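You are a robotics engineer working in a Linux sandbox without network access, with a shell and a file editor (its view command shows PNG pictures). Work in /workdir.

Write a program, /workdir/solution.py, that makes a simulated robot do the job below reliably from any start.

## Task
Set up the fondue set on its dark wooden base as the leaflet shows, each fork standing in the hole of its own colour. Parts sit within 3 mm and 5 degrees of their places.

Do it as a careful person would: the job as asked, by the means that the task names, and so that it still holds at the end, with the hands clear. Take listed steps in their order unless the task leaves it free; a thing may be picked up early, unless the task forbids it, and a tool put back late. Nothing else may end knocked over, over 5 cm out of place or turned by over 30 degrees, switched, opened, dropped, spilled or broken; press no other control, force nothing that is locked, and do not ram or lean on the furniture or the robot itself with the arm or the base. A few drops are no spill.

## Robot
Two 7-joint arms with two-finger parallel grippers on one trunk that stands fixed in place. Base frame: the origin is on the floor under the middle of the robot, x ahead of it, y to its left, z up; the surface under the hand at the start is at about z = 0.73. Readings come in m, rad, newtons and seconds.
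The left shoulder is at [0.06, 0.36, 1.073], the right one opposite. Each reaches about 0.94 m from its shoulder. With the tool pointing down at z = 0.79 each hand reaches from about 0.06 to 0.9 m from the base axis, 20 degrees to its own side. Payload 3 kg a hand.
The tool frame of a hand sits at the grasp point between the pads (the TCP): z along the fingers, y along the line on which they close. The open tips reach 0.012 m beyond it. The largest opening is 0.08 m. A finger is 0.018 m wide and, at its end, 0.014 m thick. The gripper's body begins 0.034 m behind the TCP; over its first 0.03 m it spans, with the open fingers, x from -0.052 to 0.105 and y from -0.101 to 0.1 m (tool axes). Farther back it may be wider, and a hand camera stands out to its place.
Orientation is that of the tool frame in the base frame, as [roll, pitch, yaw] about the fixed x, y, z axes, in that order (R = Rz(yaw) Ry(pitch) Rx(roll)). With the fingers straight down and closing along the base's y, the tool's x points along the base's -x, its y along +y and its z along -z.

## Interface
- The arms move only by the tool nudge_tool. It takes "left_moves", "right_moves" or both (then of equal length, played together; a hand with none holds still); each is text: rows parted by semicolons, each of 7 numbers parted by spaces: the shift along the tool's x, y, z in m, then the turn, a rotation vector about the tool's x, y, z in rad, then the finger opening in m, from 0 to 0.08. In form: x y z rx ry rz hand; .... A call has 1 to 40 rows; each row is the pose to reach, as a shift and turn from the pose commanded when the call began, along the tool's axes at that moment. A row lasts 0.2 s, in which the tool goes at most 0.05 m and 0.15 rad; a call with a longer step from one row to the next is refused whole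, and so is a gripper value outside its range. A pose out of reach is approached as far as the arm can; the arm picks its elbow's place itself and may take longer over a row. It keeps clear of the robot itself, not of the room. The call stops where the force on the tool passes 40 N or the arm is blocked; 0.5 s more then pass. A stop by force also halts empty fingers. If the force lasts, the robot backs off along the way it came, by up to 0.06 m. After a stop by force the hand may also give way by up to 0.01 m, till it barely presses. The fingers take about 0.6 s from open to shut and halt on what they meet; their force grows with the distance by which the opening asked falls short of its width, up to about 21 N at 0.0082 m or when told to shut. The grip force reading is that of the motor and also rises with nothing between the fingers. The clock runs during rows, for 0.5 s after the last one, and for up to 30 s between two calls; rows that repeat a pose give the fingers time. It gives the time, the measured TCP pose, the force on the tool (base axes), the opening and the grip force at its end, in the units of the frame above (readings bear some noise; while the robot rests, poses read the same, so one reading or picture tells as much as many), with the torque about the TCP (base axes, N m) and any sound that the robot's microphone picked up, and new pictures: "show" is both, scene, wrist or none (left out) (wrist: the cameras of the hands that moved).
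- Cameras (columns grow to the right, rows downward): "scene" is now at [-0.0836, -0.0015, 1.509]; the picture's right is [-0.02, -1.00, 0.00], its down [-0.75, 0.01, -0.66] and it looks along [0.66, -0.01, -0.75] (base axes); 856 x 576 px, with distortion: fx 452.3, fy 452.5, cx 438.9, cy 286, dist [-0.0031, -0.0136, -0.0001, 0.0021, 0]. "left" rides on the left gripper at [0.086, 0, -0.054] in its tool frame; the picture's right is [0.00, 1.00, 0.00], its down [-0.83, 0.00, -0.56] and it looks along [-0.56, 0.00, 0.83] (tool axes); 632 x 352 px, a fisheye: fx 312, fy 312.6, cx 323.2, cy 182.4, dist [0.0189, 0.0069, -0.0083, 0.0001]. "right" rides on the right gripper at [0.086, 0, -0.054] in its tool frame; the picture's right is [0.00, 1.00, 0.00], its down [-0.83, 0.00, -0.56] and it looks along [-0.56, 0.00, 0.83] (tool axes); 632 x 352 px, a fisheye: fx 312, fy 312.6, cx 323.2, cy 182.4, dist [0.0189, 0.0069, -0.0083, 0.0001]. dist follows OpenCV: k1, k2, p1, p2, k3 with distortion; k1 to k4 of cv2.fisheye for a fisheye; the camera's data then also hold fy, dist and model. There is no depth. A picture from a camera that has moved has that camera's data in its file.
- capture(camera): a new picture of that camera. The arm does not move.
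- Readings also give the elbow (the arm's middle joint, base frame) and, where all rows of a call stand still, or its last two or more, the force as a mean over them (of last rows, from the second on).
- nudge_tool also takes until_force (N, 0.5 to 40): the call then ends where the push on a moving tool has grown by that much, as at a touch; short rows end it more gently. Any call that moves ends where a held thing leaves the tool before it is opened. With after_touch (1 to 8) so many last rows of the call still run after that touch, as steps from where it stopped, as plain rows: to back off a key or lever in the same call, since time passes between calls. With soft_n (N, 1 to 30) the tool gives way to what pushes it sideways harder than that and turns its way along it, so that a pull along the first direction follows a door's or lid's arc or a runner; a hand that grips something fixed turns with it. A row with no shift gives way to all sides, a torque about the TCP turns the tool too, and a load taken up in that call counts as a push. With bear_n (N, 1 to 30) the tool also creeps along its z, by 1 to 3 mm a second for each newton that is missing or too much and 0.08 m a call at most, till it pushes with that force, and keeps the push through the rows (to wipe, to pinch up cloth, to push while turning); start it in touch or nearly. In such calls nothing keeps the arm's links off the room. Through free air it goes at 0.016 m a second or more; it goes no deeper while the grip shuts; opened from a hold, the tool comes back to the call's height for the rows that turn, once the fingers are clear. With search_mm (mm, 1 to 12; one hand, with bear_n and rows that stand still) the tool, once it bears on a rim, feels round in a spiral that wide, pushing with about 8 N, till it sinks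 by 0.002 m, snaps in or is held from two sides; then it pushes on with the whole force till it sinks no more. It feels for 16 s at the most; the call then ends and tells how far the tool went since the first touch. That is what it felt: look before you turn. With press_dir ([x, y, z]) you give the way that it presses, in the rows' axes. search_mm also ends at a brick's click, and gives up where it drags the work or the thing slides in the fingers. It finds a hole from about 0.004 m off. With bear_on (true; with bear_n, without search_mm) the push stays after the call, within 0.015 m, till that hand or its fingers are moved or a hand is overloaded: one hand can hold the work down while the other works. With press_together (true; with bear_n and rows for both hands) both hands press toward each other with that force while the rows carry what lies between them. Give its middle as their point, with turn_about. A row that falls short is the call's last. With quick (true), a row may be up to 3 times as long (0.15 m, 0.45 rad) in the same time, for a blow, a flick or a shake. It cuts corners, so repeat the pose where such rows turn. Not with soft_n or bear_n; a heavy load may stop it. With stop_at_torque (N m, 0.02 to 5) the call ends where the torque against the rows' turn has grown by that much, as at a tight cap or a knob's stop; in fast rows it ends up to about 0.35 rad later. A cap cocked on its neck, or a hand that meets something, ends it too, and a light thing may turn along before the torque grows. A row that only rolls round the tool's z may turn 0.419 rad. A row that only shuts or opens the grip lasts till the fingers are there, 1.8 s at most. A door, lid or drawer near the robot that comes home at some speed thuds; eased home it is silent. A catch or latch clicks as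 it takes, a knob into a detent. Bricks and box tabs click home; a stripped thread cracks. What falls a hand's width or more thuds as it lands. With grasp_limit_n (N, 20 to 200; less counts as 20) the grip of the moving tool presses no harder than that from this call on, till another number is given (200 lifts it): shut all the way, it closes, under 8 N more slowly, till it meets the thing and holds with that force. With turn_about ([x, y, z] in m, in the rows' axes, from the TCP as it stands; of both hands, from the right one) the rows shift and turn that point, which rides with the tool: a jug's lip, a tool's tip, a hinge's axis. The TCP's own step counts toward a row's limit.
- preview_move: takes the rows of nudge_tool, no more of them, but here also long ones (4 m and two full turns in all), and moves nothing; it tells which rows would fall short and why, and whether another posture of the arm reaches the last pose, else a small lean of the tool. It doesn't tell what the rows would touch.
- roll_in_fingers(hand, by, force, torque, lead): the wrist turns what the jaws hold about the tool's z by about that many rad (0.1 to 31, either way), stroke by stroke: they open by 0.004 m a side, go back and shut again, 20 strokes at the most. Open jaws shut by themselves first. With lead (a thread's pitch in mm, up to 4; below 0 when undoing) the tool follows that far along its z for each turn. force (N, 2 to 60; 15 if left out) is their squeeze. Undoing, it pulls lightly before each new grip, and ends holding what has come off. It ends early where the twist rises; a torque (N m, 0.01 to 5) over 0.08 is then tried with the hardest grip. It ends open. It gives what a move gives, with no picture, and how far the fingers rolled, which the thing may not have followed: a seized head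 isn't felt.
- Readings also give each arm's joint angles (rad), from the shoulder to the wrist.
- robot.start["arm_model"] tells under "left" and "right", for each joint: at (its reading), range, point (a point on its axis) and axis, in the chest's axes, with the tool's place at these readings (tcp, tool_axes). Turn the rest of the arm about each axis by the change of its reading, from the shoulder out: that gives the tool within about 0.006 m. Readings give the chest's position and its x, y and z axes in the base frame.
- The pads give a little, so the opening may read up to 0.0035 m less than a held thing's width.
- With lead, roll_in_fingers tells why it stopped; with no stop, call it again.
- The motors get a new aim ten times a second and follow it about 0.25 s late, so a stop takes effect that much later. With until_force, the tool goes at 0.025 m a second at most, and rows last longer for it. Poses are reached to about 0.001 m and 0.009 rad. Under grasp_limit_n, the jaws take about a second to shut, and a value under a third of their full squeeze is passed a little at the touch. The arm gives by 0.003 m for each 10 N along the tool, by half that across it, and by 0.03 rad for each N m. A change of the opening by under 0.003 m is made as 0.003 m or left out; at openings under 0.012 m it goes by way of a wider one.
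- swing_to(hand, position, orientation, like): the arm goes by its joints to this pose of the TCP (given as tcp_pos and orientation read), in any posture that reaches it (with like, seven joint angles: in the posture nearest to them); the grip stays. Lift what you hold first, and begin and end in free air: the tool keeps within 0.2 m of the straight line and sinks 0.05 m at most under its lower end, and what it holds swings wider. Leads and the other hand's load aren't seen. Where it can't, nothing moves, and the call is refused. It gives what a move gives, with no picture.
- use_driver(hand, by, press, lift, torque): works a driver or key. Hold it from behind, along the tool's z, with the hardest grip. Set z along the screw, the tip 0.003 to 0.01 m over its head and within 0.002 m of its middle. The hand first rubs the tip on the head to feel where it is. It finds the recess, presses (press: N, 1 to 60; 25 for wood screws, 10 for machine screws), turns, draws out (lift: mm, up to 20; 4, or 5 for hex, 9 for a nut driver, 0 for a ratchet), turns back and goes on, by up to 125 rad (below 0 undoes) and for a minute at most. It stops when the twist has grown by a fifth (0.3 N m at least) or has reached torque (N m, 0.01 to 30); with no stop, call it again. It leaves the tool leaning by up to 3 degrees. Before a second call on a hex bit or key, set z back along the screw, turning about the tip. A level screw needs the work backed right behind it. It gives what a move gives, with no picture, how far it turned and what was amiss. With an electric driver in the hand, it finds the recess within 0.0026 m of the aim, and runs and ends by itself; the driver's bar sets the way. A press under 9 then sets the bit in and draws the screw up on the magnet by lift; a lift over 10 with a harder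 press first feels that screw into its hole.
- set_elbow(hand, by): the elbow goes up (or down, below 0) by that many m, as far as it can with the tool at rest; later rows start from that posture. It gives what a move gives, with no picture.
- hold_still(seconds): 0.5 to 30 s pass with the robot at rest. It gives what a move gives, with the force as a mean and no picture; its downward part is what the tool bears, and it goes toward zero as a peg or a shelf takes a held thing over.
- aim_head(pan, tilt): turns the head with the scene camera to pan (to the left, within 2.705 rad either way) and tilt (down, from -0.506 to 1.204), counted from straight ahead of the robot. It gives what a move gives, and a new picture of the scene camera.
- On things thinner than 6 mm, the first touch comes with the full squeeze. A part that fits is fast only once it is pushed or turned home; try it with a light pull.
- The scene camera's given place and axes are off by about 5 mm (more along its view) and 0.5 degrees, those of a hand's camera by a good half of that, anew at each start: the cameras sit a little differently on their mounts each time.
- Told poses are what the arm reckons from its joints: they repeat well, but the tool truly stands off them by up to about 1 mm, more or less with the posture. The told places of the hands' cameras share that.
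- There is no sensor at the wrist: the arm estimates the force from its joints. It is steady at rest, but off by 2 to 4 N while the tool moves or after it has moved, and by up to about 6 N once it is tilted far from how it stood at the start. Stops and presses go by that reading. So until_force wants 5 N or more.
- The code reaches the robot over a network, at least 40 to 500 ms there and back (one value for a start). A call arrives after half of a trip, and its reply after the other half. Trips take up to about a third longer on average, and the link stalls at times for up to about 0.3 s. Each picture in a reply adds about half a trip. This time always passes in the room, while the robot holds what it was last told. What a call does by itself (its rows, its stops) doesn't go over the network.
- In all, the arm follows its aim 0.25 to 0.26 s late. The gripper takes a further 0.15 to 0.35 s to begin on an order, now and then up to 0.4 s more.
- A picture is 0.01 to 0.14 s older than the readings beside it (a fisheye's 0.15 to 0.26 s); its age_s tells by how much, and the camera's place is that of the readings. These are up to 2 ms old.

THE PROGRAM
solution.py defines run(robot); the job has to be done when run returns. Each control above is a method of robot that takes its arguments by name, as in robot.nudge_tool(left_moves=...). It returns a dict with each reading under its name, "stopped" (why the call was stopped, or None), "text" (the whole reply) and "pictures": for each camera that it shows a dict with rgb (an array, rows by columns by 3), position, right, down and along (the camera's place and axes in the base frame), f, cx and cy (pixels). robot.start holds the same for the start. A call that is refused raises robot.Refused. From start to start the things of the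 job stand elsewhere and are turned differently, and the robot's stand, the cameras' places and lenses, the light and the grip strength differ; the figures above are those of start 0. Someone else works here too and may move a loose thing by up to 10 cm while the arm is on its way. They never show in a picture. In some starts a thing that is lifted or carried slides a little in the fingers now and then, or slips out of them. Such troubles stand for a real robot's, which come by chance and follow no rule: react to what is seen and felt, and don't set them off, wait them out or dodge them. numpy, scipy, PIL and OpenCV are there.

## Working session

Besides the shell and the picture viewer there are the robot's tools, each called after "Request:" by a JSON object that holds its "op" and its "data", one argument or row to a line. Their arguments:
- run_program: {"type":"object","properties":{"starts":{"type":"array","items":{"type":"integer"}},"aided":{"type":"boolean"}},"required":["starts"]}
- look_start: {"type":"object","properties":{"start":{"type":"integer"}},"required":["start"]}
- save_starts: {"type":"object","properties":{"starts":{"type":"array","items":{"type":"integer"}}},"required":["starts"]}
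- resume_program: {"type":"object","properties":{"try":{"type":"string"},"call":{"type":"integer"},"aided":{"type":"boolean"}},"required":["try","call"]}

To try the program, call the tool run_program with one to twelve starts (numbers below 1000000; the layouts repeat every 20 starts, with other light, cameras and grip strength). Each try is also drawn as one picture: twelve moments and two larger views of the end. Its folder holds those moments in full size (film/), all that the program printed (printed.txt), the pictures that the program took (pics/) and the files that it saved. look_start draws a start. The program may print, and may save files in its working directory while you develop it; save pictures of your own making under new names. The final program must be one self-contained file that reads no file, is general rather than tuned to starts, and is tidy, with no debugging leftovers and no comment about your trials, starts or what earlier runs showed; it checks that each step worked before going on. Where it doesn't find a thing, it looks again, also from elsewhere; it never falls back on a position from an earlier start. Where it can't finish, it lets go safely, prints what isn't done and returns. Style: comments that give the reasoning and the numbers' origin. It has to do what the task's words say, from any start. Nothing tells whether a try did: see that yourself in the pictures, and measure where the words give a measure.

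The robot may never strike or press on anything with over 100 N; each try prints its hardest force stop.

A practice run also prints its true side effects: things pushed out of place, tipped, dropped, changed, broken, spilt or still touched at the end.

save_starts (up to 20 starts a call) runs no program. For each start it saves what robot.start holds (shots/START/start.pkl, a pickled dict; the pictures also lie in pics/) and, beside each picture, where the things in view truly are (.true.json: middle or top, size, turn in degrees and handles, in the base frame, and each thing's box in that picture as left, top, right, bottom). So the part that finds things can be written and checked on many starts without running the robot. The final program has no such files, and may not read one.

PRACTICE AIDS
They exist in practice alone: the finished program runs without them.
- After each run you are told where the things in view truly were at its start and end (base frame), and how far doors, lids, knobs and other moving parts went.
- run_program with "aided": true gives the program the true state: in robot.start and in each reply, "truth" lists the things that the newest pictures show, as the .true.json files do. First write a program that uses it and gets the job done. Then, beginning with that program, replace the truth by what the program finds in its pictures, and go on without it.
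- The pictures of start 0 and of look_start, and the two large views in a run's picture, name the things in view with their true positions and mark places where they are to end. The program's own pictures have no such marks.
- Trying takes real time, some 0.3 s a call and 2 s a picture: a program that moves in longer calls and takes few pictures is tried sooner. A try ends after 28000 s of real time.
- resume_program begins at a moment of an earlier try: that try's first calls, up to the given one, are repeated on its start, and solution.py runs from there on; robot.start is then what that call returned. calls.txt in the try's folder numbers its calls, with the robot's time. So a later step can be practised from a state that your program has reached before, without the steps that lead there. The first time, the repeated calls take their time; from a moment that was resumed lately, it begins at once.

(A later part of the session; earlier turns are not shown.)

```bash
cd /workdir; cat dev/harness.py | head -150; for r in runs/043_*; do echo "== $r"; grep -v "fit.*base" $r/log.txt | grep -i -E "trouble|lost|slip|drop|not |again|fail" | cut -c1-160 | head -8; done
```

```text
# ======================= DEV HARNESS (not part of the final program) =======================
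import glob, pickle, time, traceback, json, os
np.set_printoptions(suppress=True, linewidth=220)
_NAMES={'burner cup':Cup,'burner crown':Crown,'stand leg':Leg,'pot ring':Ring,'cheese pot':Pot,'splash collar':Collar,'fondue fork':Fork}
def _mm(v,n=1): return np.round(np.asarray(v,float)*1e3,n)
def _elbow(r,side):
    a=[a for a in _J.arms if a.side==side][0]; R=Rotation.from_euler('xyz',r[side+'_orientation']).as_matrix(); d=np.array(r[side+'_elbow'])-Posture(a,np.array(r[side+'_tcp_pos']),R).elbow
    return 'e%d/%d'%(np.linalg.norm(d)*1e3,d[2]*1e3)
class _Proxy:
    def __init__(s,robot): s.r=robot; s.start=robot.start; s.Refused=robot.Refused; s.n=0; s.log=[]; s.truth=robot.start.get('truth'); s.save(('start',{},robot.start))
    def save(s,c):
        r=dict(c[2]); r['pictures']={k:dict(p,rgb=cv2.imencode('.png',np.asarray(p['rgb']))[1].tobytes()) for k,p in (r.get('pictures') or {}).items()}
        with open('calls_%02d.pkl'%(s.n//60),'ab') as f: pickle.dump((c[0],c[1],r),f)
    def __getattr__(s,name):
        def call(**k):
            if s.n>=OPTS.get('cap',520): raise RuntimeError('CAP')
            s.n+=1; r=getattr(s.r,name)(**k); s.save((name,k,r))
            if r.get('truth'): s.truth=r['truth']
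            s.last=r
            side='left' if 'left_moves' in k else 'right' if 'right_moves' in k else None
            if side:
                o={a:b for a,b in k.items() if 'moves' not in a and a!='press_dir'}
                extra=r['text'] if (r['stopped'] and 'as much as was asked' not in r['stopped']) or 'search_mm' in k or 'out of reach' in r['text'] or 'hear' in r['text'] or 'sound' in r['text'] else ''
                print('   #%d t%.0f %s rows %d %s -> p %s F %s w %.1f %s %s'%(s.n,r['clock'],side[0].upper(),k[side+'_moves'].count(';')+1,o,_mm(r[side+'_tcp_pos']),np.round(r[side+'_contact_force'],1),r[side+'_gripper_width']*1e3,('TOUCH ' if r['stopped'] else '')+_elbow(r,side),extra[:420].replace('\n',' | ')),flush=True)
            else: print('   #%d %s %s'%(s.n,name,k),flush=True)
            return r
        return call
_P=None;_J=None;_V=[]
def _kind_of(outline): return getattr(outline,'__self__',None)
_search=search
_Q=[None];_MUTE=[False]
def _log(fit,v,k,guess,tag=''):
    name=k.name if k else 'base'; g=guess.at(np.zeros(6)); t=''
    if k and _P.truth:
        c=fit.pose(k.middle); T=[u for u in _P.truth if _NAMES.get(u['name']) is type(k)]
        if T: u=min(T,key=lambda u:np.linalg.norm(c-u['centre'])); t='| vs truth %s tilt %.1f yaw %.1f'%(_mm(c-u['centre']),u['tilt'],u['yaw'])
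    if k and k.period: a,b=k.marks_found(v,fit.pose); tag+=' marks %.2f/%d'%(a/max(b,1),b)
    if k and not k.shows(v,fit): tag+=' NOSHOW'
    print('      fit[%d] %s sup %.2f view %.2f p %s d %s tilt %.1f yaw %.1f%s %s'%(len(_V),name,fit.support,fit.in_view,_mm(fit.pose.p),_mm(fit.pose.p-g.p),np.degrees(fit.pose.tilt),np.degrees(fit.pose.yaw),tag,t),flush=True)
    _V.append(0); pickle.dump(dict(call=_P.n,name=name,tint=getattr(k,'tint',None),askew=getattr(k,'askew',False),held=k is not None and k.pose is None,gR=k.gripped.R if k and k.gripped else None,support=fit.support,pose=(fit.pose.p,fit.pose.R),guess=(g.p,g.R),sigma=guess.sigma,frame=(guess.frame.p,guess.frame.R),cam=(v.pose.p,v.pose.R),lost=bool(k and k.lost),cast=v.arm.cast if v.arm else _J.head_cast,screens=[(p.p,p.R,so.tubes,so.boxes) for p,so in v.screens]),_FF); _FF.flush()
def search(views,outline,guess):
    fit=_search(views,outline,guess); v=views[0]; k=_kind_of(outline)
    if v.fisheye and (k or outline in (base_marks,all_marks)):
        if _Q[0] is not None: _Q[0].append((fit,v,k,guess))
        else: _log(fit,v,k,guess)
    return fit
_fr=fit_round
def fit_round(view,part,pose,*a):
    old,_Q[0]=_Q[0],[]
    try: fit=_fr(view,part,pose,*a)
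    finally: _Q[0]=old
    if view.fisheye and old is None: _log(fit,view,part,Guess(pose,np.ones(6)))
    return fit
_sh=Job.see_held
def _see(s,arm,view,part,**k):
    _Q[0]=q=[]; old=part.in_hand
    try: _sh(s,arm,view,part,**k)
    finally: _Q[0]=None
    pose=arm.pose@part.in_hand; b=max(q,key=lambda f:f[0].merit)[0]
    _log(rate(view,part.outline,pose),view,part,Guess(arm.pose@old,np.ones(6)),' %s tcp %s best %.2f %s'%('kept' if part.in_hand is old else 'held',_mm(part.in_hand.inv().p),b.support,_mm(b.pose.p-pose.p)))
Job.see_held=_see
_plan=Job.plan
def _show(pl,tag): print('   %s %s %s score %.2f merit %.2f lean %.0f%s grip %s target %s'%(tag,pl.part.name,pl.arm.side,pl.score,pl.merit,np.degrees(np.arccos(-pl.tool.axis[2])),' HANDOVER' if pl.to_hand_over else ' LAY o%.0f'%(pl.opening*1e3) if pl.sideways else '',_mm((pl.source.inv()@pl.tool).p,0),_mm((_J.table.base.inv()@pl.target).p,0)))
def _pl(s,*a,**k): pl=_plan(s,*a,**k); _show(pl,'plan'); return pl
Job.plan=_pl
_grasp=Job.grasp
def _gr(s,pl): _show(pl,'GRASP'); _grasp(s,pl)
Job.grasp=_gr
_find=Table.find
def _fi(s,view,part,*a):
    _Q[0]=[]; t=time.process_time(); _MUTE[0]=True
    try: ok=_find(s,view,part,*a)
    finally: _Q[0]=None; _MUTE[0]=False
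    print('   find %s %s %.0fs'%(part.name,ok,time.process_time()-t))
    if ok:
        v=view.behind(s.screens(part)); g=Guess(s.base@part.pose,np.full(6,1e-5)); _log(refine([v],part.outline,g,reaches=(1.5,)),v,part,g,' FOUND')
    return ok
Table.find=_fi
_loc=Table.locate
def _lo(s,rod,a,b):
    _Q[0]=[]
    try: ok=_loc(s,rod,a,b)
    finally: _Q[0]=None
    v=b.behind(s.screens(rod)); p=s.base@rod.pose; n=[unit(np.cross(p.axis,p(rod.barrel_middle)-w.pose.p)) for w in (a,b)]
    _log(rate(v,rod.outline,p),v,rod,Guess(p,np.ones(6)),' LOCATE %s first %.2f dihedral %.0f'%(ok,rate(a.behind(s.screens(rod)),rod.outline,p).support,np.degrees(np.arccos(abs(n[0]@n[1])))))
    return ok
Table.locate=_lo
_wo=Table.way_out
def _w0(s,*a): r=_wo(s,*a); print('   way_out',_mm(r)); return r
Table.way_out=_w0
_ff=fit_rod
def fit_rod(view,part,pose,sg):
    old,_Q[0]=_Q[0],[]
    try: fit=_ff(view,part,pose,sg)
    finally: _Q[0]=old
    if old is None: _log(fit,view,part,Guess(pose,np.ones(6)),' loose')
    return fit
# ---- practice drops: OPTS['drop'] maps a part's name to the shares of its carries at which the fingers open
_COUNT={}
_follow=Arm.follow
_insert=Job.insert
_DROP=[None]
def _ins(s,arm,part,target):
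    q=OPTS.get('drop',{}).get(part.name,[]); n=_COUNT.get(part.name,0)
    if not part.fallen and not getattr(part,'tried_drop',0):
        part.tried_drop=1
        _COUNT[part.name]=n+1
        if n<len(q) and q[n] is not None: _DROP[0]=q[n]
    _insert(s,arm,part,target)
def _fo(arm,route):
    if _DROP[0] is None or arm.opening: return _follow(arm,route)
    share,_DROP[0]=_DROP[0],None; k=max(int(share*len(route)),1); arm.run(route[:k]); w=arm.width
    arm.opening=min(w+.014,.08); arm.run(straight([arm.pose,route[min(k+1,len(route)-1)]],.012)+[route[min(k+1,len(route)-1)]]*2); arm.set_opening(0.0)
    print('PRACTICE DROP'); raise Trouble('practice drop')
Job.insert=_ins; Arm.follow=_fo
_lay=Job.lay_out_steps
def _l(s):
    _lay(s)
    if OPTS.get('only'): s.steps=[p for i,p in enumerate(s.steps) if i in OPTS['only']]
Job.lay_out_steps=_l
def _pz(p): return None if p is None else (p.p,p.R)
def _zp(p): return None if p is None else Pose(*p)
_carry=Job.carry
def _ca(s,part):
    T=s.table; ix=T.parts.index
    pickle.dump(dict(base=_pz(T.base),leaflet=_pz(T.leaflet),clutter=T.clutter,head=_pz(s.head_error),casts=[s.head_cast]+[a.cast for a in s.arms],arms=[(_pz(a.mount_error),a.opening) for a in s.arms],steps=[ix(p) for p in s.steps],
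        parts=[dict(kind=type(p).__name__,pose=_pz(p.pose),seat=_pz(p.seat),home=_pz(p.home),drop=_pz(p.dropped_at),tint=getattr(p,'tint',None),allowed=p.allowed,lost=p.lost,fallen=p.fallen,askew=p.askew,rests=[ix(q) for q in p.rests_on]) for p in T.parts]),open('state_%03d.pkl'%_P.n,'wb'))
    _carry(s,part)
Job.carry=_ca
def _restore(s,path):
    d=pickle.load(open(path,'rb')); T=s.table=Table(_zp(d['base']),Pose()); T.leaflet=_zp(d['leaflet']); T.clutter=d['clutter']; s.head_error=_zp(d['head'])
    s.head_cast,s.arms[0].cast,s.arms[1].cast=d.get('casts',np.ones((3,3)))
    for a,(m,o) in zip(s.arms,d['arms']): a.mount_error=_zp(m); a.opening=o
    T.parts=[globals()[q['kind']](_zp(q['pose'])) for q in d['parts']]
    for p,q in zip(T.parts,d['parts']): p.seat=_zp(q['seat']); p.home=_zp(q.get('home') or pickle.load(open(sorted(glob.glob(os.path.dirname(path)+'/state_*'))[0],'rb'))['parts'][T.parts.index(p)]['pose']); p.dropped_at=_zp(q.get('drop',q['pose'] if q['lost'] else None)); p.tint=q['tint']; p.allowed=q['allowed']; p.lost=q['lost']; p.fallen=q['fallen']; p.askew=q.get('askew',False); p.rests_on=[T.parts[i] for i in q['rests']]
    s.steps=[T.parts[i] for i in d['steps']]
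if OPTS.get('state'):
    def _w(s):
        _restore(s,OPTS['state'])
        if not OPTS.get('goon'): return s.assemble(s.steps[:OPTS.get('upto',14)])
        for p in s.steps[:OPTS.get('upto',14)]:
            try: s.assemble([p])
            except Trouble as t:
                print('GAVE UP',t)
                if not OPTS.get('goon'): return
    Job.work=_w
elif OPTS.get('goon'):
    _asm=Job.assemble
== runs/043_start504
== runs/043_start508
== runs/043_start510
== runs/043_start511
== runs/043_start513
== runs/043_start514
== runs/043_start517
== runs/043_start518
== runs/043_start519
== runs/043_start600
== runs/043_start601
== runs/043_start602
```

```bash
cd /workdir; cat src/10_core.py
```

```text
"""Sets up the fondue set on its base, in the leaflet's order: burner cup, crown, three legs, ring,
pot, splash collar, and each fork in the hole of its own colour.

Things are found by fitting edge models of them to the pictures: roughly from the head, finely
from the hands. Grips, viewpoints and routes are chosen against a height map of what was found.
Each part is looked at before it is gripped, after it is lifted, over its seat and after it is let
go; one that has been moved, has slipped or sits badly is sought again and taken anew.
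"""

import copy
import itertools
from contextlib import contextmanager, suppress
from functools import partial

import cv2
import numpy as np
from scipy.ndimage import maximum_filter1d, uniform_filter1d
from scipy.optimize import linear_sum_assignment
from scipy.sparse import csr_matrix
from scipy.sparse.csgraph import dijkstra
from scipy.spatial import KDTree
from scipy.spatial.transform import Rotation

X, Y, Z = np.eye(3)


# ---------------------------------------------------------------------------------------------
# Poses
# ---------------------------------------------------------------------------------------------

def unit(v):
    v = np.asarray(v, float)
    return v / (np.linalg.norm(v, axis=-1, keepdims=True) + 1e-12)


def rot(vector):
    """Rotation matrix of a rotation vector."""
    return cv2.Rodrigues(np.asarray(vector, float))[0]


def rotvec(matrix):
    return Rotation.from_matrix(matrix).as_rotvec()


def wrap(angle, period=2 * np.pi):
    return (angle + period / 2) % period - period / 2


def heading(angle):
    return np.array([np.cos(angle), np.sin(angle), 0.0])


def swing(a, b):
    """The smallest rotation that takes direction a to direction b."""
    axis = np.cross(a, b)
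    return rot(unit(axis) * np.arctan2(np.linalg.norm(axis), np.dot(a, b)))


class Pose:
    """A rigid placement: `a @ b` chains two, `a(points)` carries points into a's parent frame."""

    def __init__(self, p=(0, 0, 0), R=None):
        self.p = np.array(p, float)
        self.R = np.eye(3) if R is None else np.array(R, float)

    def __matmul__(self, other):
        return Pose(self.p + self.R @ other.p, self.R @ other.R)

    def __call__(self, points):
        return np.asarray(points, float) @ self.R.T + self.p

    def inv(self):
        return Pose(-self.R.T @ self.p, self.R.T)

    def shifted(self, by):
        return Pose(self.p + by, self.R)

    def stepped(self, x):
        """Shifted by x[:3] and turned about its own origin by x[3:], both in its own axes."""
        return self @ Pose(x[:3], rot(x[3:6]))

    def toward(self, other, share):
        return Pose(self.p + share * (other.p - self.p),
                    self.R @ rot(share * rotvec(self.R.T @ other.R)))

    @property
    def axis(self):
        return self.R[:, 2]

    @property
    def tilt(self):
        return np.arccos(np.clip(self.R[2, 2], -1, 1))

    @property
    def yaw(self):
        level = swing(self.axis, Z) @ self.R
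        return np.arctan2(level[1, 0], level[0, 0])


def upright(p, yaw=0.0):
    return Pose(p, rot(yaw * Z))


def spun(pose, angle):
    """Turned about its own axis."""
    return pose @ Pose(R=rot(angle * Z))


def carried(points, p, R):
    """Points (n, 3) placed at each of many poses (p, R)."""
    turned = np.matmul(points.astype(np.float32), np.swapaxes(R, -1, -2).astype(np.float32))
    return turned + p[..., None, :].astype(np.float32)


def grid(*spans):
    """All points of a grid about zero; each span is (half of its length, step)."""
    ticks = [np.arange(-round(half / step), round(half / step) + 1) * step for half, step in spans]
    return np.stack(np.meshgrid(*ticks, indexing="ij"), -1)


def ring_points(radius, z, count, at=(0, 0)):
    angles = (np.arange(count) + 0.5) * 2 * np.pi / count
    return np.column_stack([at[0] + radius * np.cos(angles), at[1] + radius * np.sin(angles),
                            np.full(count, z)])


class Solid:
    """A body made of tubes about its z axis (inner radius, outer radius, bottom, top) and of
    boxes (low corner, high corner)."""

    def __init__(self, tubes=(), boxes=()):
        self.tubes = np.array(tubes, float).reshape(-1, 4)
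        self.boxes = np.array(boxes, float).reshape(-1, 2, 3)

    def points(self, gap):
        """Points on its faces, at most `gap` apart."""
        def ticks(a, b):
            return np.linspace(a, b, int(np.ceil((b - a) / gap)) + 1)

        found = []
        for inner, outer, z0, z1 in self.tubes:
            levels = [(r, z) for r in ticks(inner, outer) for z in (z0, z1)]
            levels += [(r, z) for r in (inner, outer) if r for z in ticks(z0, z1)[1:-1]]
            found += [ring_points(r, z, int(2 * np.pi * r / gap) + 1) for r, z in levels]
        for box, flat in itertools.product(self.boxes, range(3)):
            spans = [box[:, i] if i == flat else ticks(*box[:, i]) for i in range(3)]
            found.append(np.stack(np.meshgrid(*spans), -1).reshape(-1, 3))
        return np.concatenate(found)

    def hides(self, points, eye, skin=0.0005):
        """Whether the lines from `points` to `eye` pass deeper than `skin` through the body."""
        p = points[:, None]
        d = eye - p + 1e-12
        a, b = (self.boxes[:, 0] + skin - p) / d, (self.boxes[:, 1] - skin - p) / d
        in_box = np.maximum(np.minimum(a, b).max(-1), 0) < np.minimum(np.maximum(a, b).min(-1), 1)
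        inner, outer, z0, z1 = self.tubes.T
        a, b = (z0 + skin - p[..., 2]) / d[..., 2], (z1 - skin - p[..., 2]) / d[..., 2]
        enter, leave = np.maximum(np.minimum(a, b), 0), np.minimum(np.maximum(a, b), 1)
        closest = -np.sum(p[..., :2] * d[..., :2], -1) / np.sum(d[..., :2] ** 2, -1)
        first, last, least = (np.hypot(p[..., 0] + t * d[..., 0], p[..., 1] + t * d[..., 1])
                              for t in (enter, leave, np.clip(closest, enter, leave)))
        in_tube = (enter < leave) & (least < outer - skin) & (np.maximum(first, last) > inner + skin)
        return in_box.any(1) | in_tube.any(1)


# ---------------------------------------------------------------------------------------------
# Pictures, and fitting models to their edges
# ---------------------------------------------------------------------------------------------

class View:
    """A picture with its lens, its camera's pose (axes: right, down, along) and the placed
    solids that may stand in the line of sight."""

    def __init__(self, picture, cast=1):
        self.rgb = np.asarray(picture["rgb"], np.float32)
        self.smooth = cv2.GaussianBlur(self.rgb, (0, 0), 0.7) / np.float32(cast)
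        self.focal = np.array([picture["f"], picture.get("fy", picture["f"])], float)
        self.centre = np.array([picture["cx"], picture["cy"]], float)
        self.dist = np.array(picture.get("dist", np.zeros(5)), float)
        self.fisheye = picture.get("model") == "fisheye"
        axes = np.column_stack([picture["right"], picture["down"], picture["along"]])
        u, _, vt = np.linalg.svd(axes)
        self.pose = Pose(picture["position"], u @ vt)
        self.arm = None
        self.screens = []

    def behind(self, screens):
        view = copy.copy(self)
        view.screens = self.screens + screens
        return view

    def project(self, points):
        local = (np.asarray(points) - self.pose.p) @ self.pose.R
        x, y, z = local[..., 0], local[..., 1], local[..., 2]
        k = self.dist
        if self.fisheye:
            r = np.hypot(x, y) + 1e-12
            t = np.minimum(np.arctan2(r, z), 1.6)
            t2 = t * t
            s = t * (1 + t2 * (k[0] + t2 * (k[1] + t2 * (k[2] + t2 * k[3])))) / r
            u, v = x * s, y * s
        else:
            z = np.maximum(z, 1e-3)
            x, y = x / z, y / z
            r2 = np.minimum(x * x + y * y, 2.5)
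            s = 1 + r2 * (k[0] + r2 * (k[1] + r2 * k[4]))
            u = x * s + 2 * k[2] * x * y + k[3] * (r2 + 2 * x * x)
            v = y * s + k[2] * (r2 + 2 * y * y) + 2 * k[3] * x * y
        return np.stack([u, v], -1) * self.focal + self.centre

    def read(self, pixels):
        """The colours at these pixel positions, interpolated."""
        flat = np.asarray(pixels, np.float32).reshape(-1, 2)
        padded = np.zeros(((len(flat) // 1024 + 1) * 1024, 2), np.float32)
        padded[:len(flat)] = flat
        out = cv2.remap(self.smooth, padded.reshape(-1, 1024, 2), None, cv2.INTER_LINEAR,
                        borderMode=cv2.BORDER_REPLICATE)
        return out.reshape(-1, 3)[:len(flat)].reshape(np.shape(pixels)[:-1] + (3,))

    def frames(self, pixels):
        """Which pixels lie in the picture; a fisheye's corners are black from 1.1 f on."""
        size = np.array(self.rgb.shape[1::-1])
        inside = np.all((pixels > 3) & (pixels < size - 4), -1)
        if self.fisheye:
            inside &= np.linalg.norm(pixels - self.centre, axis=-1) < 1.1 * self.focal[0]
        return inside

    def sees(self, points):
        seen = self.frames(self.project(points))
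        for pose, solid in self.screens:
            inverse = pose.inv()
            seen[seen] = ~solid.hides(inverse(points[seen]), inverse(self.pose.p))
        return seen

    def colours(self, points):
        """The colours of those points that are in sight."""
        return self.read(self.project(points[self.sees(points)]))

    def balance(self, points, colour):
        """Takes out the cast of camera and light, by points of known colour, and gives it."""
        cast = (np.median(self.read(self.project(points)), 0) + 1) / colour
        cast /= cast.mean()
        self.smooth = self.smooth / np.float32(cast)
        return cast


def tint_of(colours):
    """How colours depart from grey, whatever their brightness; the 10 added keep grain out."""
    logs = np.log(colours + 10)
    return logs - logs.mean(-1, keepdims=True)


# An edge's contrast is the colour weighting that rises from its inner side to its outer side.
# One whose weights sum to zero is a hue: then any step counts, provided that the tint rises so.
ANY = np.zeros(3)
DARK_INSIDE = np.ones(3) / np.sqrt(3)
BRIGHT_INSIDE = -DARK_INSIDE


class Edges:
    """Sample points on a model's edges, each with its tangent, outward direction and contrast."""

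    FIELDS = ("points", "tangents", "outward", "contrast")

    def __init__(self, points, tangents, outward, contrast=ANY):
        self.points = np.asarray(points, float)
        self.tangents, self.outward, self.contrast = (
            np.broadcast_to(a, self.points.shape) for a in (tangents, outward, contrast))

    @staticmethod
    def join(pieces):
        return Edges(*(np.concatenate([getattr(piece, name) for piece in pieces])
                       for name in Edges.FIELDS))

    def only(self, keep):
        return Edges(*(getattr(self, name)[keep] for name in self.FIELDS))

    def placed(self, pose):
        return Edges(pose(self.points), self.tangents @ pose.R.T, self.outward @ pose.R.T,
                     self.contrast)


def circle(radius, z, contrast=ANY, count=48, at=(0, 0)):
    outward = ring_points(1, 0, count)
    return Edges(ring_points(radius, z, count, at), np.cross(Z, outward), outward, contrast)


def line(a, b, outward, contrast=ANY, count=12):
    a, b = np.array(a, float), np.array(b, float)
    return Edges(np.linspace(a, b, count), unit(b - a), outward, contrast)


def flanks(radius, z0, z1, eye, contrast=ANY, count=12):
    """The two outlines of a cylinder about the z axis, as seen from the point `eye`. Seen end on
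    they get fewer points, about one for each pixel, lest one spot of the picture count many times."""
    bearing = np.arctan2(eye[1], eye[0])
    spread = np.arccos(min(radius / max(np.hypot(eye[0], eye[1]), 1e-6), 1.0))
    pieces = []
    for side in (heading(bearing + spread), heading(bearing - spread)):
        a, b = radius * side + z0 * Z, radius * side + z1 * Z
        pixels = int(300 * np.linalg.norm(unit(a - eye) - unit(b - eye))) + 1
        pieces.append(line(a, b, side, contrast, min(count, pixels) * (spread > 0.3)))
    return Edges.join(pieces)


def rim(radius, z, wall, face, eye, contrast=ANY, crease=None, count=48):
    """Where a round wall (1: it faces outward, -1: inward) meets a flat face (1: up, -1: down).

    Where just one of the two is seen, the rim stands against the background with `contrast`;
    where both are, it is a crease, which counts only if its contrast (from face to wall) is given.
    """
    ring = circle(radius, z, count=count)
    sight = eye - ring.points
    wall_seen, face_seen = wall * np.sum(ring.outward * sight, 1) > 0, face * sight[:, 2] > 0
    both = (wall_seen & face_seen)[:, None]
    edges = Edges(ring.points, ring.tangents, wall * ring.outward + np.where(both, -face, face) * Z,
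                  np.where(both, ANY if crease is None else crease, contrast))
    return edges.only((wall_seen != face_seen) | (both[:, 0] & (crease is not None)))


def fillet(radius, z, face, rounding, eye, contrast=ANY, count=48):
    """The outline of a rounded edge between an outer wall and a face (1: up, -1: down)."""
    ring = circle(radius - rounding, z - face * rounding, count=count)
    sight = eye - ring.points
    out, up = np.sum(ring.outward * sight, 1), face * sight[:, 2]
    # The angle, from the wall's normal toward the face's, at which the line of sight grazes it.
    graze = np.arccos(np.minimum(rounding / np.hypot(out, up), 1))
    angle = wrap(np.arctan2(up, out) + np.where(out > up, graze, -graze))[:, None]
    normals = np.cos(angle) * ring.outward + np.sin(angle) * face * Z
    edges = Edges(ring.points + rounding * normals, unit(np.cross(normals, sight)), normals, contrast)
    return edges.only((angle[:, 0] > 0) & (angle[:, 0] < np.pi / 2))


def box_outline(low, high, eye, contrast=ANY, gap=0.004, rounding=0.0):
    """The edges of a box that stand against the background; they may be rounded."""
    low, high, axes = np.add(low, rounding), np.subtract(high, rounding), np.eye(3)
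    pieces = []
    for i, j, k in ((0, 1, 2), (1, 2, 0), (2, 0, 1)):
        for sj, sk in itertools.product((-1, 1), repeat=2):
            corner = sj * axes[j] + sk * axes[k]
            middle = (low + high + corner * (high - low)) / 2
            if (sj * (eye - middle)[j] > 0) != (sk * (eye - middle)[k] > 0):
                outward = unit(np.cross(axes[i], eye - middle))
                outward *= np.sign(outward @ corner)
                middle, half = middle + rounding * outward, (high - low)[i] / 2
                pieces.append(line(middle - half * axes[i], middle + half * axes[i], outward,
                                   contrast, int(2 * half / gap) + 1))
    return Edges.join(pieces)


def edges_in_sight(view, outline, pose):
    """The model's edges that the view can see at this pose (in the model's frame), their
    normals in the picture, and their share of all the edges that face the camera."""
    edges = outline(pose.inv()(view.pose.p))
    seen = view.sees(pose(edges.points))
    edges = edges.only(seen)
    placed = edges.placed(pose)
    pixels = view.project(placed.points)
    along = unit(view.project(placed.points + 1e-4 * placed.tangents) - pixels)
    normals = np.column_stack([along[:, 1], -along[:, 0]])
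    out = view.project(placed.points + 1e-4 * placed.outward) - pixels
    normals *= np.where(np.sum(normals * out, 1) < 0, -1, 1)[:, None]
    return edges, normals, seen.sum() / max(len(seen), 1)


def edge_rise(inner, outer, contrast):
    """The step between the colours on an edge's two sides (..., 3), and the same as a share of
    their brightness. That makes an edge in the shade count like one in the light; the 25 grey
    levels added keep the grain of dark areas from counting."""
    step = outer - inner
    size, weighted = np.sqrt(np.einsum("...c,...c", step, step)), np.abs(contrast.sum(-1)) > 1e-4
    if np.any(contrast.any(-1) & ~weighted):
        gain = np.einsum("...c,...c", tint_of(outer) - tint_of(inner), contrast)
        size *= np.where(contrast.any(-1), np.clip(gain / 0.05, 0, 1), 1)
    rise = np.where(weighted, np.einsum("...c,...c", step, contrast), size)
    return rise, rise / ((outer + inner) @ np.full(3, 1 / 6) + 25)


def score_edges(view, pixels, normals, contrast, gap):
    """From 0 to 1, how well sets of edge points (..., n, 2) lie within `gap` pixels of edges."""
    _, strength = edge_rise(view.read(pixels - gap * normals), view.read(pixels + gap * normals),
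                            contrast)
    found = np.tanh(np.maximum(strength, 0) / 0.4) * view.frames(pixels)
    return found.sum(-1) / max(len(normals), 1)


def match_edges(view, pixels, normals, contrast, reach):
    """Looks for each edge point up to `reach` pixels along its normal. Gives the pixels found
    and a weight from 0 (nothing there) to 1 (a clear edge)."""
    along = np.column_stack([-normals[:, 1], normals[:, 0]])
    steps = np.arange(-np.ceil(reach) - 1.5, np.ceil(reach) + 1.6, 0.5)
    probes = pixels[:, None] + steps[None, :, None] * normals[:, None]
    profile = np.mean([view.read(probes + s * along[:, None]) for s in (-1, 0, 1)], 0)
    rise, strength = edge_rise(profile[:, :-4], profile[:, 4:], contrast[:, None])
    steps, left, mid, right = steps[3:-3], rise[:, :-2], rise[:, 1:-1], rise[:, 2:]
    peaks = np.where((mid >= left) & (mid > right), np.maximum(strength[:, 1:-1], 0), 0)
    best = np.argmax(np.sqrt(peaks) * np.exp(-0.5 * (steps / reach) ** 2), 1)
    rows = np.arange(len(pixels))
    a, b, c = left[rows, best], mid[rows, best], right[rows, best]
    offset = steps[best] + 0.5 * np.clip(0.5 * (a - c) / (a - 2 * b + c - 1e-9), -0.5, 0.5)
    return pixels + offset[:, None] * normals, np.clip((peaks[rows, best] - 0.04) / 0.12, 0, 1)


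class Fit:
    """A fitted pose, the count of its visible edge points, the share of them that were found in
    place (support), the share that was visible, and a merit that also counts against straying
    from the guess."""

    def __init__(self, pose, count, support, in_view, oddness):
        self.pose, self.count, self.support, self.in_view = pose, count, support, in_view
        self.merit = support * min(in_view / 0.3, 1) - 0.004 * oddness


class Guess:
    """A pose and how far it may be off: three shifts and three turns (0 for what is known), in
    the axes and about the origin of `frame`, which is the pose itself if left out."""

    def __init__(self, pose, sigma, frame=None):
        self.frame = frame or pose
        self.relative = self.frame.inv() @ pose
        self.sigma = np.asarray(sigma, float)
        self.free = np.flatnonzero(self.sigma)

    def at(self, x):
        return self.frame.stepped(x) @ self.relative

    def oddness(self, x):
        return np.sum((x[..., self.free] / self.sigma[self.free]) ** 2, -1)


def refine(views, outline, guess, x=None, reaches=(4, 2.5, 2, 1.5)):
    """Moves a model from guess.at(x) until its edges lie on those of the pictures.

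    outline(eye) gives the model's edges in its own frame for a camera at `eye` in that frame.
    """
    x = np.zeros(6) if x is None else x.copy()
    free, sigma = guess.free, guess.sigma[guess.free]
    for reach in reaches:
        pose, matches, weights, shares = guess.at(x), [], [], []
        for view in views:
            edges, normals, share = edges_in_sight(view, outline, pose)
            found, weight = match_edges(view, view.project(pose(edges.points)), normals,
                                        edges.contrast, reach)
            matches.append((view, edges.points, found, normals))
            weights.append(weight)
            shares.append(share)

        def misses(x):
            pose = guess.at(x)
            return np.concatenate([np.sum((view.project(pose(points)) - found) * normals, 1)
                                   for view, points, found, normals in matches])

        weight, miss = np.concatenate(weights), misses(x)
        slopes = np.column_stack([(misses(x + 1e-5 * np.eye(6)[i]) - miss) / 1e-5 for i in free])
        step = np.zeros(len(free))
        for scale in (reach / 2, reach / 3, reach / 4, reach / 4):
            # Neighbouring points share their errors, so each counts as good to one pixel only.
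            w = weight / (1 + ((miss + slopes @ step) / scale) ** 2) ** 2
            step = -np.linalg.solve(slopes.T @ (w[:, None] * slopes) + np.diag(sigma ** -2.0),
                                    slopes.T @ (w * miss) + x[free] / sigma ** 2)
        x[free] += step
    support = np.sum(weight * (np.abs(misses(x)) < 1.0)) / max(len(weight), 1)
    return Fit(guess.at(x), len(weight), support, max(shares), guess.oddness(x))


def rate(view, outline, pose):
    """The fit of a model at just this pose."""
    return refine([view], outline, Guess(pose, np.full(6, 1e-6)), reaches=(1.5,))


def search(views, outline, guess):
    """Like refine, for a guess that may be many pixels off: a population of poses drawn from
    it is bred toward the pictures' edges, and its best is refined beside the guess itself."""
    random, count, kept = np.random.default_rng(0), 500, 40
    best = np.zeros((1, 6))
    for round_, gap in enumerate((4, 4, 3, 3, 2, 2, 1.5, 1.5)):
        if round_:
            a, b, c = best[random.integers(len(best), size=(3, count))]
            x = a + random.random((count, 1)) * (b - c) * 0.7
            x += random.normal(size=x.shape) * guess.sigma * 0.15 * 0.7 ** round_
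        else:
            x = random.normal(size=(3 * count, 6)) * guess.sigma
        x = np.concatenate([best, x])
        turns, scores = Rotation.from_rotvec(x[:, 3:]).as_matrix(), -0.003 * guess.oddness(x)
        for view in views:
            edges, normals, _ = edges_in_sight(view, outline, guess.at(best[0] * (round_ > 3)))
            some = slice(None, None, len(normals) // 100 + 1)
            points = guess.frame(carried(guess.relative(edges.points[some]), x[:, :3], turns))
            scores += score_edges(view, view.project(points), normals[some], edges.contrast[some], gap)
        best = x[np.argsort(-scores)[:kept]]
    fits = [refine(views, outline, guess, x) for x in (None, best[0])]
    return max(fits, key=lambda fit: fit.merit)
```

```bash
cd /workdir; cat src/20_space.py
```

```text
# ---------------------------------------------------------------------------------------------
# The hands, and the room that they need
# ---------------------------------------------------------------------------------------------

FULL_OPENING, PAD_WIDTH, TIP_LENGTH, TIP_THICKNESS = 0.08, 0.018, 0.012, 0.014      # as given


def fingers(opening):
    """Pad, slanted shank and root of both fingers, in the tool frame."""
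    half = opening / 2
    left = [((-PAD_WIDTH / 2, half, -TIP_LENGTH), (PAD_WIDTH / 2, half + TIP_THICKNESS, TIP_LENGTH)),
            ((-0.010, half + 0.002, -0.021), (0.010, half + 0.021, -0.012)),
            ((-0.010, half + 0.008, -0.034), (0.010, half + 0.027, -0.021))]
    return Solid(boxes=left + [((a[0], -b[1], a[2]), (b[0], -a[1], b[2])) for a, b in left])


def tip_depth(lean):
    """How far the fingers' lowest corner is under the TCP when the hand leans so."""
    return TIP_LENGTH * np.cos(lean) + PAD_WIDTH / 2 * abs(np.sin(lean))


def pad_outline(opening):
    """Edges of the black pads and of their white shanks, as the hand camera sees them. The sizes
    were fitted to pictures of many cameras, whose mounts' errors average out."""
    front, top, tip, seam, back = 0.00875, -0.00595, 0.009, 0.0092, 0.0141
    pieces = []
    for mirror in ((1, 1, 1), (1, -1, 1)):
        for a, b, outward, contrast, count in (
                ((front, seam, top + 0.002), (front, seam, tip - 0.002), Y, DARK_INSIDE, 14),
                ((0.007, seam - 0.001, top), (-0.007, seam - 0.001, top), Y, DARK_INSIDE, 10),
                ((front, 0.001, tip), (front, seam - 0.001, tip), Z, DARK_INSIDE, 8),
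                ((front, seam + 0.001, tip), (front, back - 0.001, tip), Z, ANY, 3),
                ((front, 0.002, top), (front, seam - 0.001, top), -Z, ANY, 6),
                ((front, back, top + 0.004), (front, back, tip - 0.002), Y, ANY, 10)):
            a, b = (np.add(p, opening / 2 * Y) * mirror for p in (a, b))
            pieces.append(line(a, b, outward * mirror, contrast, count))
    return Edges.join(pieces)


# The hand in its tool frame, measured in side views: the body; then the box on its back, the
# camera, its strut, and the arm's last link.
PALM = ((-0.024, -0.103, -0.112), (0.024, 0.103, -0.034))
HAND = Solid([(0.046, 0.046, -0.20, -0.107)],
             [PALM, ((-0.053, -0.018, -0.082), (-0.025, 0.018, -0.040)),
              ((0.078, -0.017, -0.082), (0.112, 0.017, -0.046)),
              ((0.024, -0.007, -0.098), (0.078, 0.007, -0.070))])
HAND_SKIN = HAND.points(0.014)
# The hand camera's nominal place on the tool: it looks 34.2 degrees back toward the fingers.
CAMERA_MOUNT = Pose((0.086, 0, -0.054), rot(-0.5971 * Y) @ rot(np.pi / 2 * Z))

# The clearance that is ample, (sideways, below). The wrist's is large because the arm picks its
# elbow's place itself, which moves the wrist by a few cm.
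AMPLE_FINGERS, AMPLE_HAND, AMPLE_WRIST = (0.0075, 0.003), (0.02, 0.012), (0.04, 0.04)
AMPLE_UNDER_WAY = (0.015, 0.015)


class HeightMap:
    """How high the things on the table stand at each place. The hand always comes from above,
    so whatever is under a thing's top counts as solid. `clutter` is a second such map, of things
    whose heights are only guessed."""

    CELL = 0.0025
    ORIGIN = np.array([0.0, -1.0])
    SHAPE = (520, 800)

    def __init__(self, level, clutter=None):
        self.level, self.heights = level, np.full(self.SHAPE, level, np.float32)
        self.clutter = clutter or self
        self.grown = {}

    @classmethod
    def places(cls, z):
        xy = np.moveaxis(np.indices(cls.SHAPE), 0, -1) * cls.CELL + cls.ORIGIN
        return np.dstack([xy, np.full(cls.SHAPE, z)])

    @classmethod
    def cells(cls, points):
        return tuple(np.clip(((points[..., i] - float(cls.ORIGIN[i])) / cls.CELL + 0.5)
                             .astype(np.int32), 0, cls.SHAPE[i] - 1) for i in range(2))

    def add(self, points):
        """Raises the map to these surface points, which lie closer together than its cells."""
        np.maximum.at(self.heights, self.cells(points), points[:, 2].astype(np.float32))
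        self.grown = {}

    def within(self, margin):
        """The map of the greatest heights within `margin`."""
        radius = int(round(margin / self.CELL))
        if radius not in self.grown:
            disc = cv2.getStructuringElement(cv2.MORPH_ELLIPSE, (2 * radius + 1,) * 2)
            self.grown[radius] = cv2.dilate(self.heights, disc)
        return self.grown[radius]

    def gap(self, points, margin=0.0):
        """How far each set of points (..., n, 3) stands above everything within `margin`."""
        return np.min(points[..., 2] - self.within(margin)[self.cells(points)], -1)

    def room(self, points, ample):
        """Clearance of each set of points as a share of `ample`: 1 at most, and below 0 where
        they are inside something."""
        cells, (sideways, below) = self.cells(points), ample
        gaps = {share: np.min(points[..., 2] - self.within(share * sideways)[cells], -1)
                for share in (0.33, 0.67, 1.0)}
        return np.max([np.minimum(share, gap / below) for share, gap in gaps.items()], 0)


# ---------------------------------------------------------------------------------------------
# The arms
# ---------------------------------------------------------------------------------------------

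DOWN = np.diag([-1.0, 1.0, -1.0])
# Lengths from the arm model: TCP to the wrist's level, the wrist's sideways step, shoulder to
# elbow, elbow to wrist, and the angle by which the forearm's axis misses the elbow.
WRIST_BACK, WRIST_STEP, UPPER_ARM, FOREARM, FOREARM_SKEW = 0.207, 0.088, 0.3266, 0.3928, 0.2116
LONGEST_REACH = 0.708           # 11 mm short of the stretched arm
# Wrist and forearm, as the head camera shows them, are covered by balls of 52 mm radius. Their
# centres: (along the wrist's hinge toward the other arm, back along the forearm).
WRIST_BALLS = ((0, 0), (0.04, 0), (0.08, 0), (0.075, 0.06), (0.055, 0.12), (0.02, 0.18), (0, 0.24))
WRIST_DOME = 0.052 * np.concatenate([ring_points(np.sin(t), -np.cos(t), count)
                                     for t, count in ((0, 1), (0.5, 6), (1.0, 10), (1.5, 12))])


def tool_turn(yaw, lean=0.0):
    """Fingers down, camera behind them when seen along `yaw`; lean tips them away from it."""
    return rot(yaw * Z) @ rot(-lean * Y) @ DOWN


class Posture:
    """Where wrist and forearm stand for tool poses (p, R), with the elbow up."""

    def __init__(self, arm, p, R):
        z = R[..., 2]
        hub = p - WRIST_BACK * z
        outward = unit((hub - arm.shoulder) * [1, 1, 0])
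        forearm = unit(outward - 0.5 * Z)
        for _ in range(4):
            step = unit(forearm - np.sum(forearm * z, -1, keepdims=True) * z)
            wrist = hub - WRIST_STEP * step
            reach = np.linalg.norm(wrist - arm.shoulder, axis=-1, keepdims=True)
            ahead = (wrist - arm.shoulder) / reach
            up = unit(Z - ahead[..., 2:] * ahead)
            cosine = (FOREARM ** 2 + reach ** 2 - UPPER_ARM ** 2) / (2 * FOREARM * reach)
            slope = np.arccos(np.clip(cosine, -1, 1)) + FOREARM_SKEW
            forearm = np.cos(slope) * ahead - np.sin(slope) * up
        self.wrist, self.forearm, self.reach = wrist, forearm, reach[..., 0]
        slope -= FOREARM_SKEW
        self.elbow = wrist - FOREARM * (np.cos(slope) * ahead - np.sin(slope) * up)
        self.hinge = -arm.mirror * np.cross(z, step)
        bend = (np.arccos(np.clip(np.sum(forearm * z, -1), -1, 1))
                * np.sign(np.sum(step * outward, -1)))
        # The last joint reads 0 with the camera toward the wrist; the two arms are mirrored.
        roll = arm.mirror * np.arctan2(np.sum(step * R[..., 1], -1), -np.sum(step * R[..., 0], -1))
        middle, half_range = np.mean(arm.roll_range), np.ptp(arm.roll_range) / 2
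        self.roll = middle + wrap(roll - middle)
        # 1 is comfortable and 0 the limit: of the arm's length, of folding it (0.26 m), of the
        # wrist coming straight (its two rolls then line up), and of the last joint's range.
        self.ease = np.minimum.reduce([
            (LONGEST_REACH - self.reach) / 0.03, (self.reach - 0.26) / 0.04,
            (bend - 0.25) / 0.2, (half_range - 0.25 - np.abs(self.roll - middle)) / 0.2,
            np.ones_like(self.reach)])

    def skin(self):
        """Points on the underside of the wrist and of the forearm's last 0.24 m."""
        centres = [self.wrist + a * self.hinge - b * self.forearm for a, b in WRIST_BALLS]
        points = np.stack(centres, -2)[..., None, :] + WRIST_DOME
        return points.reshape(*self.reach.shape, len(centres) * len(WRIST_DOME), 3).astype(np.float32)


def straight(poses, stride):
    """Rows that lead from pose to pose in even steps of at most `stride` m, or 5 rad for each m
    of it."""
    efforts = np.cumsum([0] + [max(np.linalg.norm(b.p - a.p), 1e-9,
                                   np.linalg.norm(rotvec(a.R.T @ b.R)) / 5) / stride
                               for a, b in zip(poses, poses[1:])])
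    marks = np.interp(np.linspace(0, efforts[-1], int(efforts[-1]) + 2)[1:-1], efforts,
                      np.arange(len(poses)))
    return [poses[int(mark)].toward(poses[int(mark) + 1], mark % 1) for mark in marks] + [poses[-1]]


class Trouble(Exception):
    """Something did not go as planned; the text says what."""


class Arm:
    """One arm with its hand camera. Every move is reckoned from the measured pose, so that the
    small steady gap between that and the commanded one drops out."""

    def __init__(self, robot, side):
        self.robot, self.side = robot, side
        self.mirror = -1 if side == "left" else 1
        start = robot.start
        model = start["arm_model"][side]
        self.shoulder = np.add(start["chest position"], model["point"][0])
        self.roll_range = model["range"][6]
        self.take_readings(start)
        self.opening = FULL_OPENING
        self.mount_error, self.mount_support, self.cast = Pose(), 0.0, np.ones(3)

    def take_readings(self, reply):
        self.reply = reply
        angles = reply[self.side + "_orientation"]
        self.pose = Pose(reply[self.side + "_tcp_pos"],
                         Rotation.from_euler("xyz", angles).as_matrix())
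        self.width = reply[self.side + "_gripper_width"]

    def run(self, poses, show=False, **options):
        """Plays these poses as rows. Tells whether a touch that was asked for ended them."""
        origin = self.pose
        while poses:
            steps = [origin.inv() @ pose for pose in poses[:40]]
            turns = [rotvec(step.R) for step in steps]
            # A rotation vector flips at half a turn, so a call ends well before that.
            count = next((i for i, t in enumerate(turns) if np.linalg.norm(t) > 2.6), len(turns))
            rows = [" ".join(f"{v:.6f}" for v in (*step.p, *turn, self.opening))
                    for step, turn in zip(steps[:count], turns)]
            if show and count == len(poses):
                options["show"] = "wrist"
            try:
                reply = self.robot.nudge_tool(**{self.side + "_moves": ";".join(rows)}, **options)
            except self.robot.Refused as refusal:
                raise Trouble(f"a move was refused: {refusal}") from refusal
            self.take_readings(reply)
            stopped = reply["stopped"] or ""
            if "as much as was asked" in stopped or "it sank" in stopped:
                return True
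            if stopped or "out of reach" in reply["text"]:
                raise Trouble(stopped or f"the {self.side} arm fell short")
            origin, poses = poses[count - 1], poses[count:]
        return False

    def glide(self, goal, stride=0.015, show=False, **options):
        """A straight move at `stride` m a row. The arm follows 0.25 s late and a picture is as
        much older again, so two rows that stand still come before one."""
        return self.run(straight([self.pose, goal], stride) + [goal] * (2 * show), show, **options)

    def follow(self, route):
        """Plays a route and gives the view from its end."""
        self.run(route + route[-1:] * 2, show=True)
        return self.view()

    def set_opening(self, opening):
        if opening != self.opening:
            self.opening = opening
            self.run([self.pose] * 3)

    def raise_elbow(self):
        """The elbow can sink over many moves. From 2 cm on, that takes the wrist further from its
        reckoned place than the clearance allows for."""
        lack = Posture(self, self.pose.p, self.pose.R).elbow[2] - self.reply[self.side + "_elbow"][2]
        if lack > 0.02:
            with suppress(self.robot.Refused):
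                self.take_readings(self.robot.set_elbow(hand=self.side, by=float(lack)))

    @property
    def twisted(self):
        """Passing over the shoulder can leave its two rolls half a turn from where they belong,
        and so against their limits."""
        return abs(self.reply[self.side + "_joint angles"][2]) > np.pi / 2

    def straighten(self, like):
        """Takes up the posture nearest to these joint angles, if the elbow has strayed."""
        reckoned = Posture(self, self.pose.p, self.pose.R).elbow
        if self.twisted or np.linalg.norm(reckoned - self.reply[self.side + "_elbow"]) > 0.05:
            with suppress(self.robot.Refused):
                self.take_readings(self.robot.swing_to(
                    hand=self.side, position=list(self.reply[self.side + "_tcp_pos"]),
                    orientation=list(self.reply[self.side + "_orientation"]), like=like))

    def is_near(self, goal):
        off = self.pose.inv() @ goal
        return np.linalg.norm(off.p) < 0.02 and np.linalg.norm(rotvec(off.R)) < 0.2

    def holds(self, part):
        return self.opening == 0 and part.widths[0] < self.width < part.widths[1]

    def view(self):
        """The hand camera's picture, from the last reply if it came with one."""
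        picture = self.reply.get("pictures", {}).get(self.side)
        if picture is None:
            picture = self.robot.capture(camera=self.side)["pictures"][self.side]
        view = View(picture, self.cast)
        self.pose = view.pose @ CAMERA_MOUNT.inv()
        view.pose, view.arm = view.pose @ self.mount_error, self
        view.screens = [(self.pose, fingers(self.width)), (self.pose, Solid(boxes=[PALM]))]
        return view

    def calibrate(self):
        """Finds how the camera sits on its mount from where it sees the wide open fingers, whose
        place is known; the try in which most of their outline agreed is kept. Their white shanks
        tell its colour cast."""
        view, pads = self.view(), pad_outline(self.width)
        view.pose, view.screens = CAMERA_MOUNT, []
        shanks = [(0.01, side * (self.width / 2 + y), z) for side in (1, -1)
                  for y, z in np.linspace((0.011, -0.016), (0.019, -0.027), 6)]
        self.cast = self.cast * view.balance(shanks, np.ones(3))
        # The mount is off by some 3 mm and 0.25 degrees, and more along the line of sight.
        guess = Guess(Pose(), [0.003, 0.003, 0.004, 0.004, 0.004, 0.004], CAMERA_MOUNT)
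        fit = search([view], lambda eye: pads, guess)
        if fit.support > self.mount_support:
            self.mount_error = CAMERA_MOUNT.inv() @ fit.pose.inv() @ CAMERA_MOUNT
            self.mount_support = fit.support

    def score(self, heights, p, R, *openings):
        """How well the arm can stand at many tool poses: the least of its ease and of the
        clearances of fingers (at these openings), hand and wrist, each 1 where ample."""
        score = Posture(self, p, R).ease
        for skin, ample in (*((fingers(opening).points(0.007), AMPLE_FINGERS) for opening in openings),
                            (HAND_SKIN, AMPLE_HAND), (None, AMPLE_WRIST)):
            ok = score > 0
            points = Posture(self, p[ok], R[ok]).skin() if skin is None else carried(skin, p[ok], R[ok])
            score[ok] = np.minimum(score[ok], heights.room(points, ample))
        return score
```

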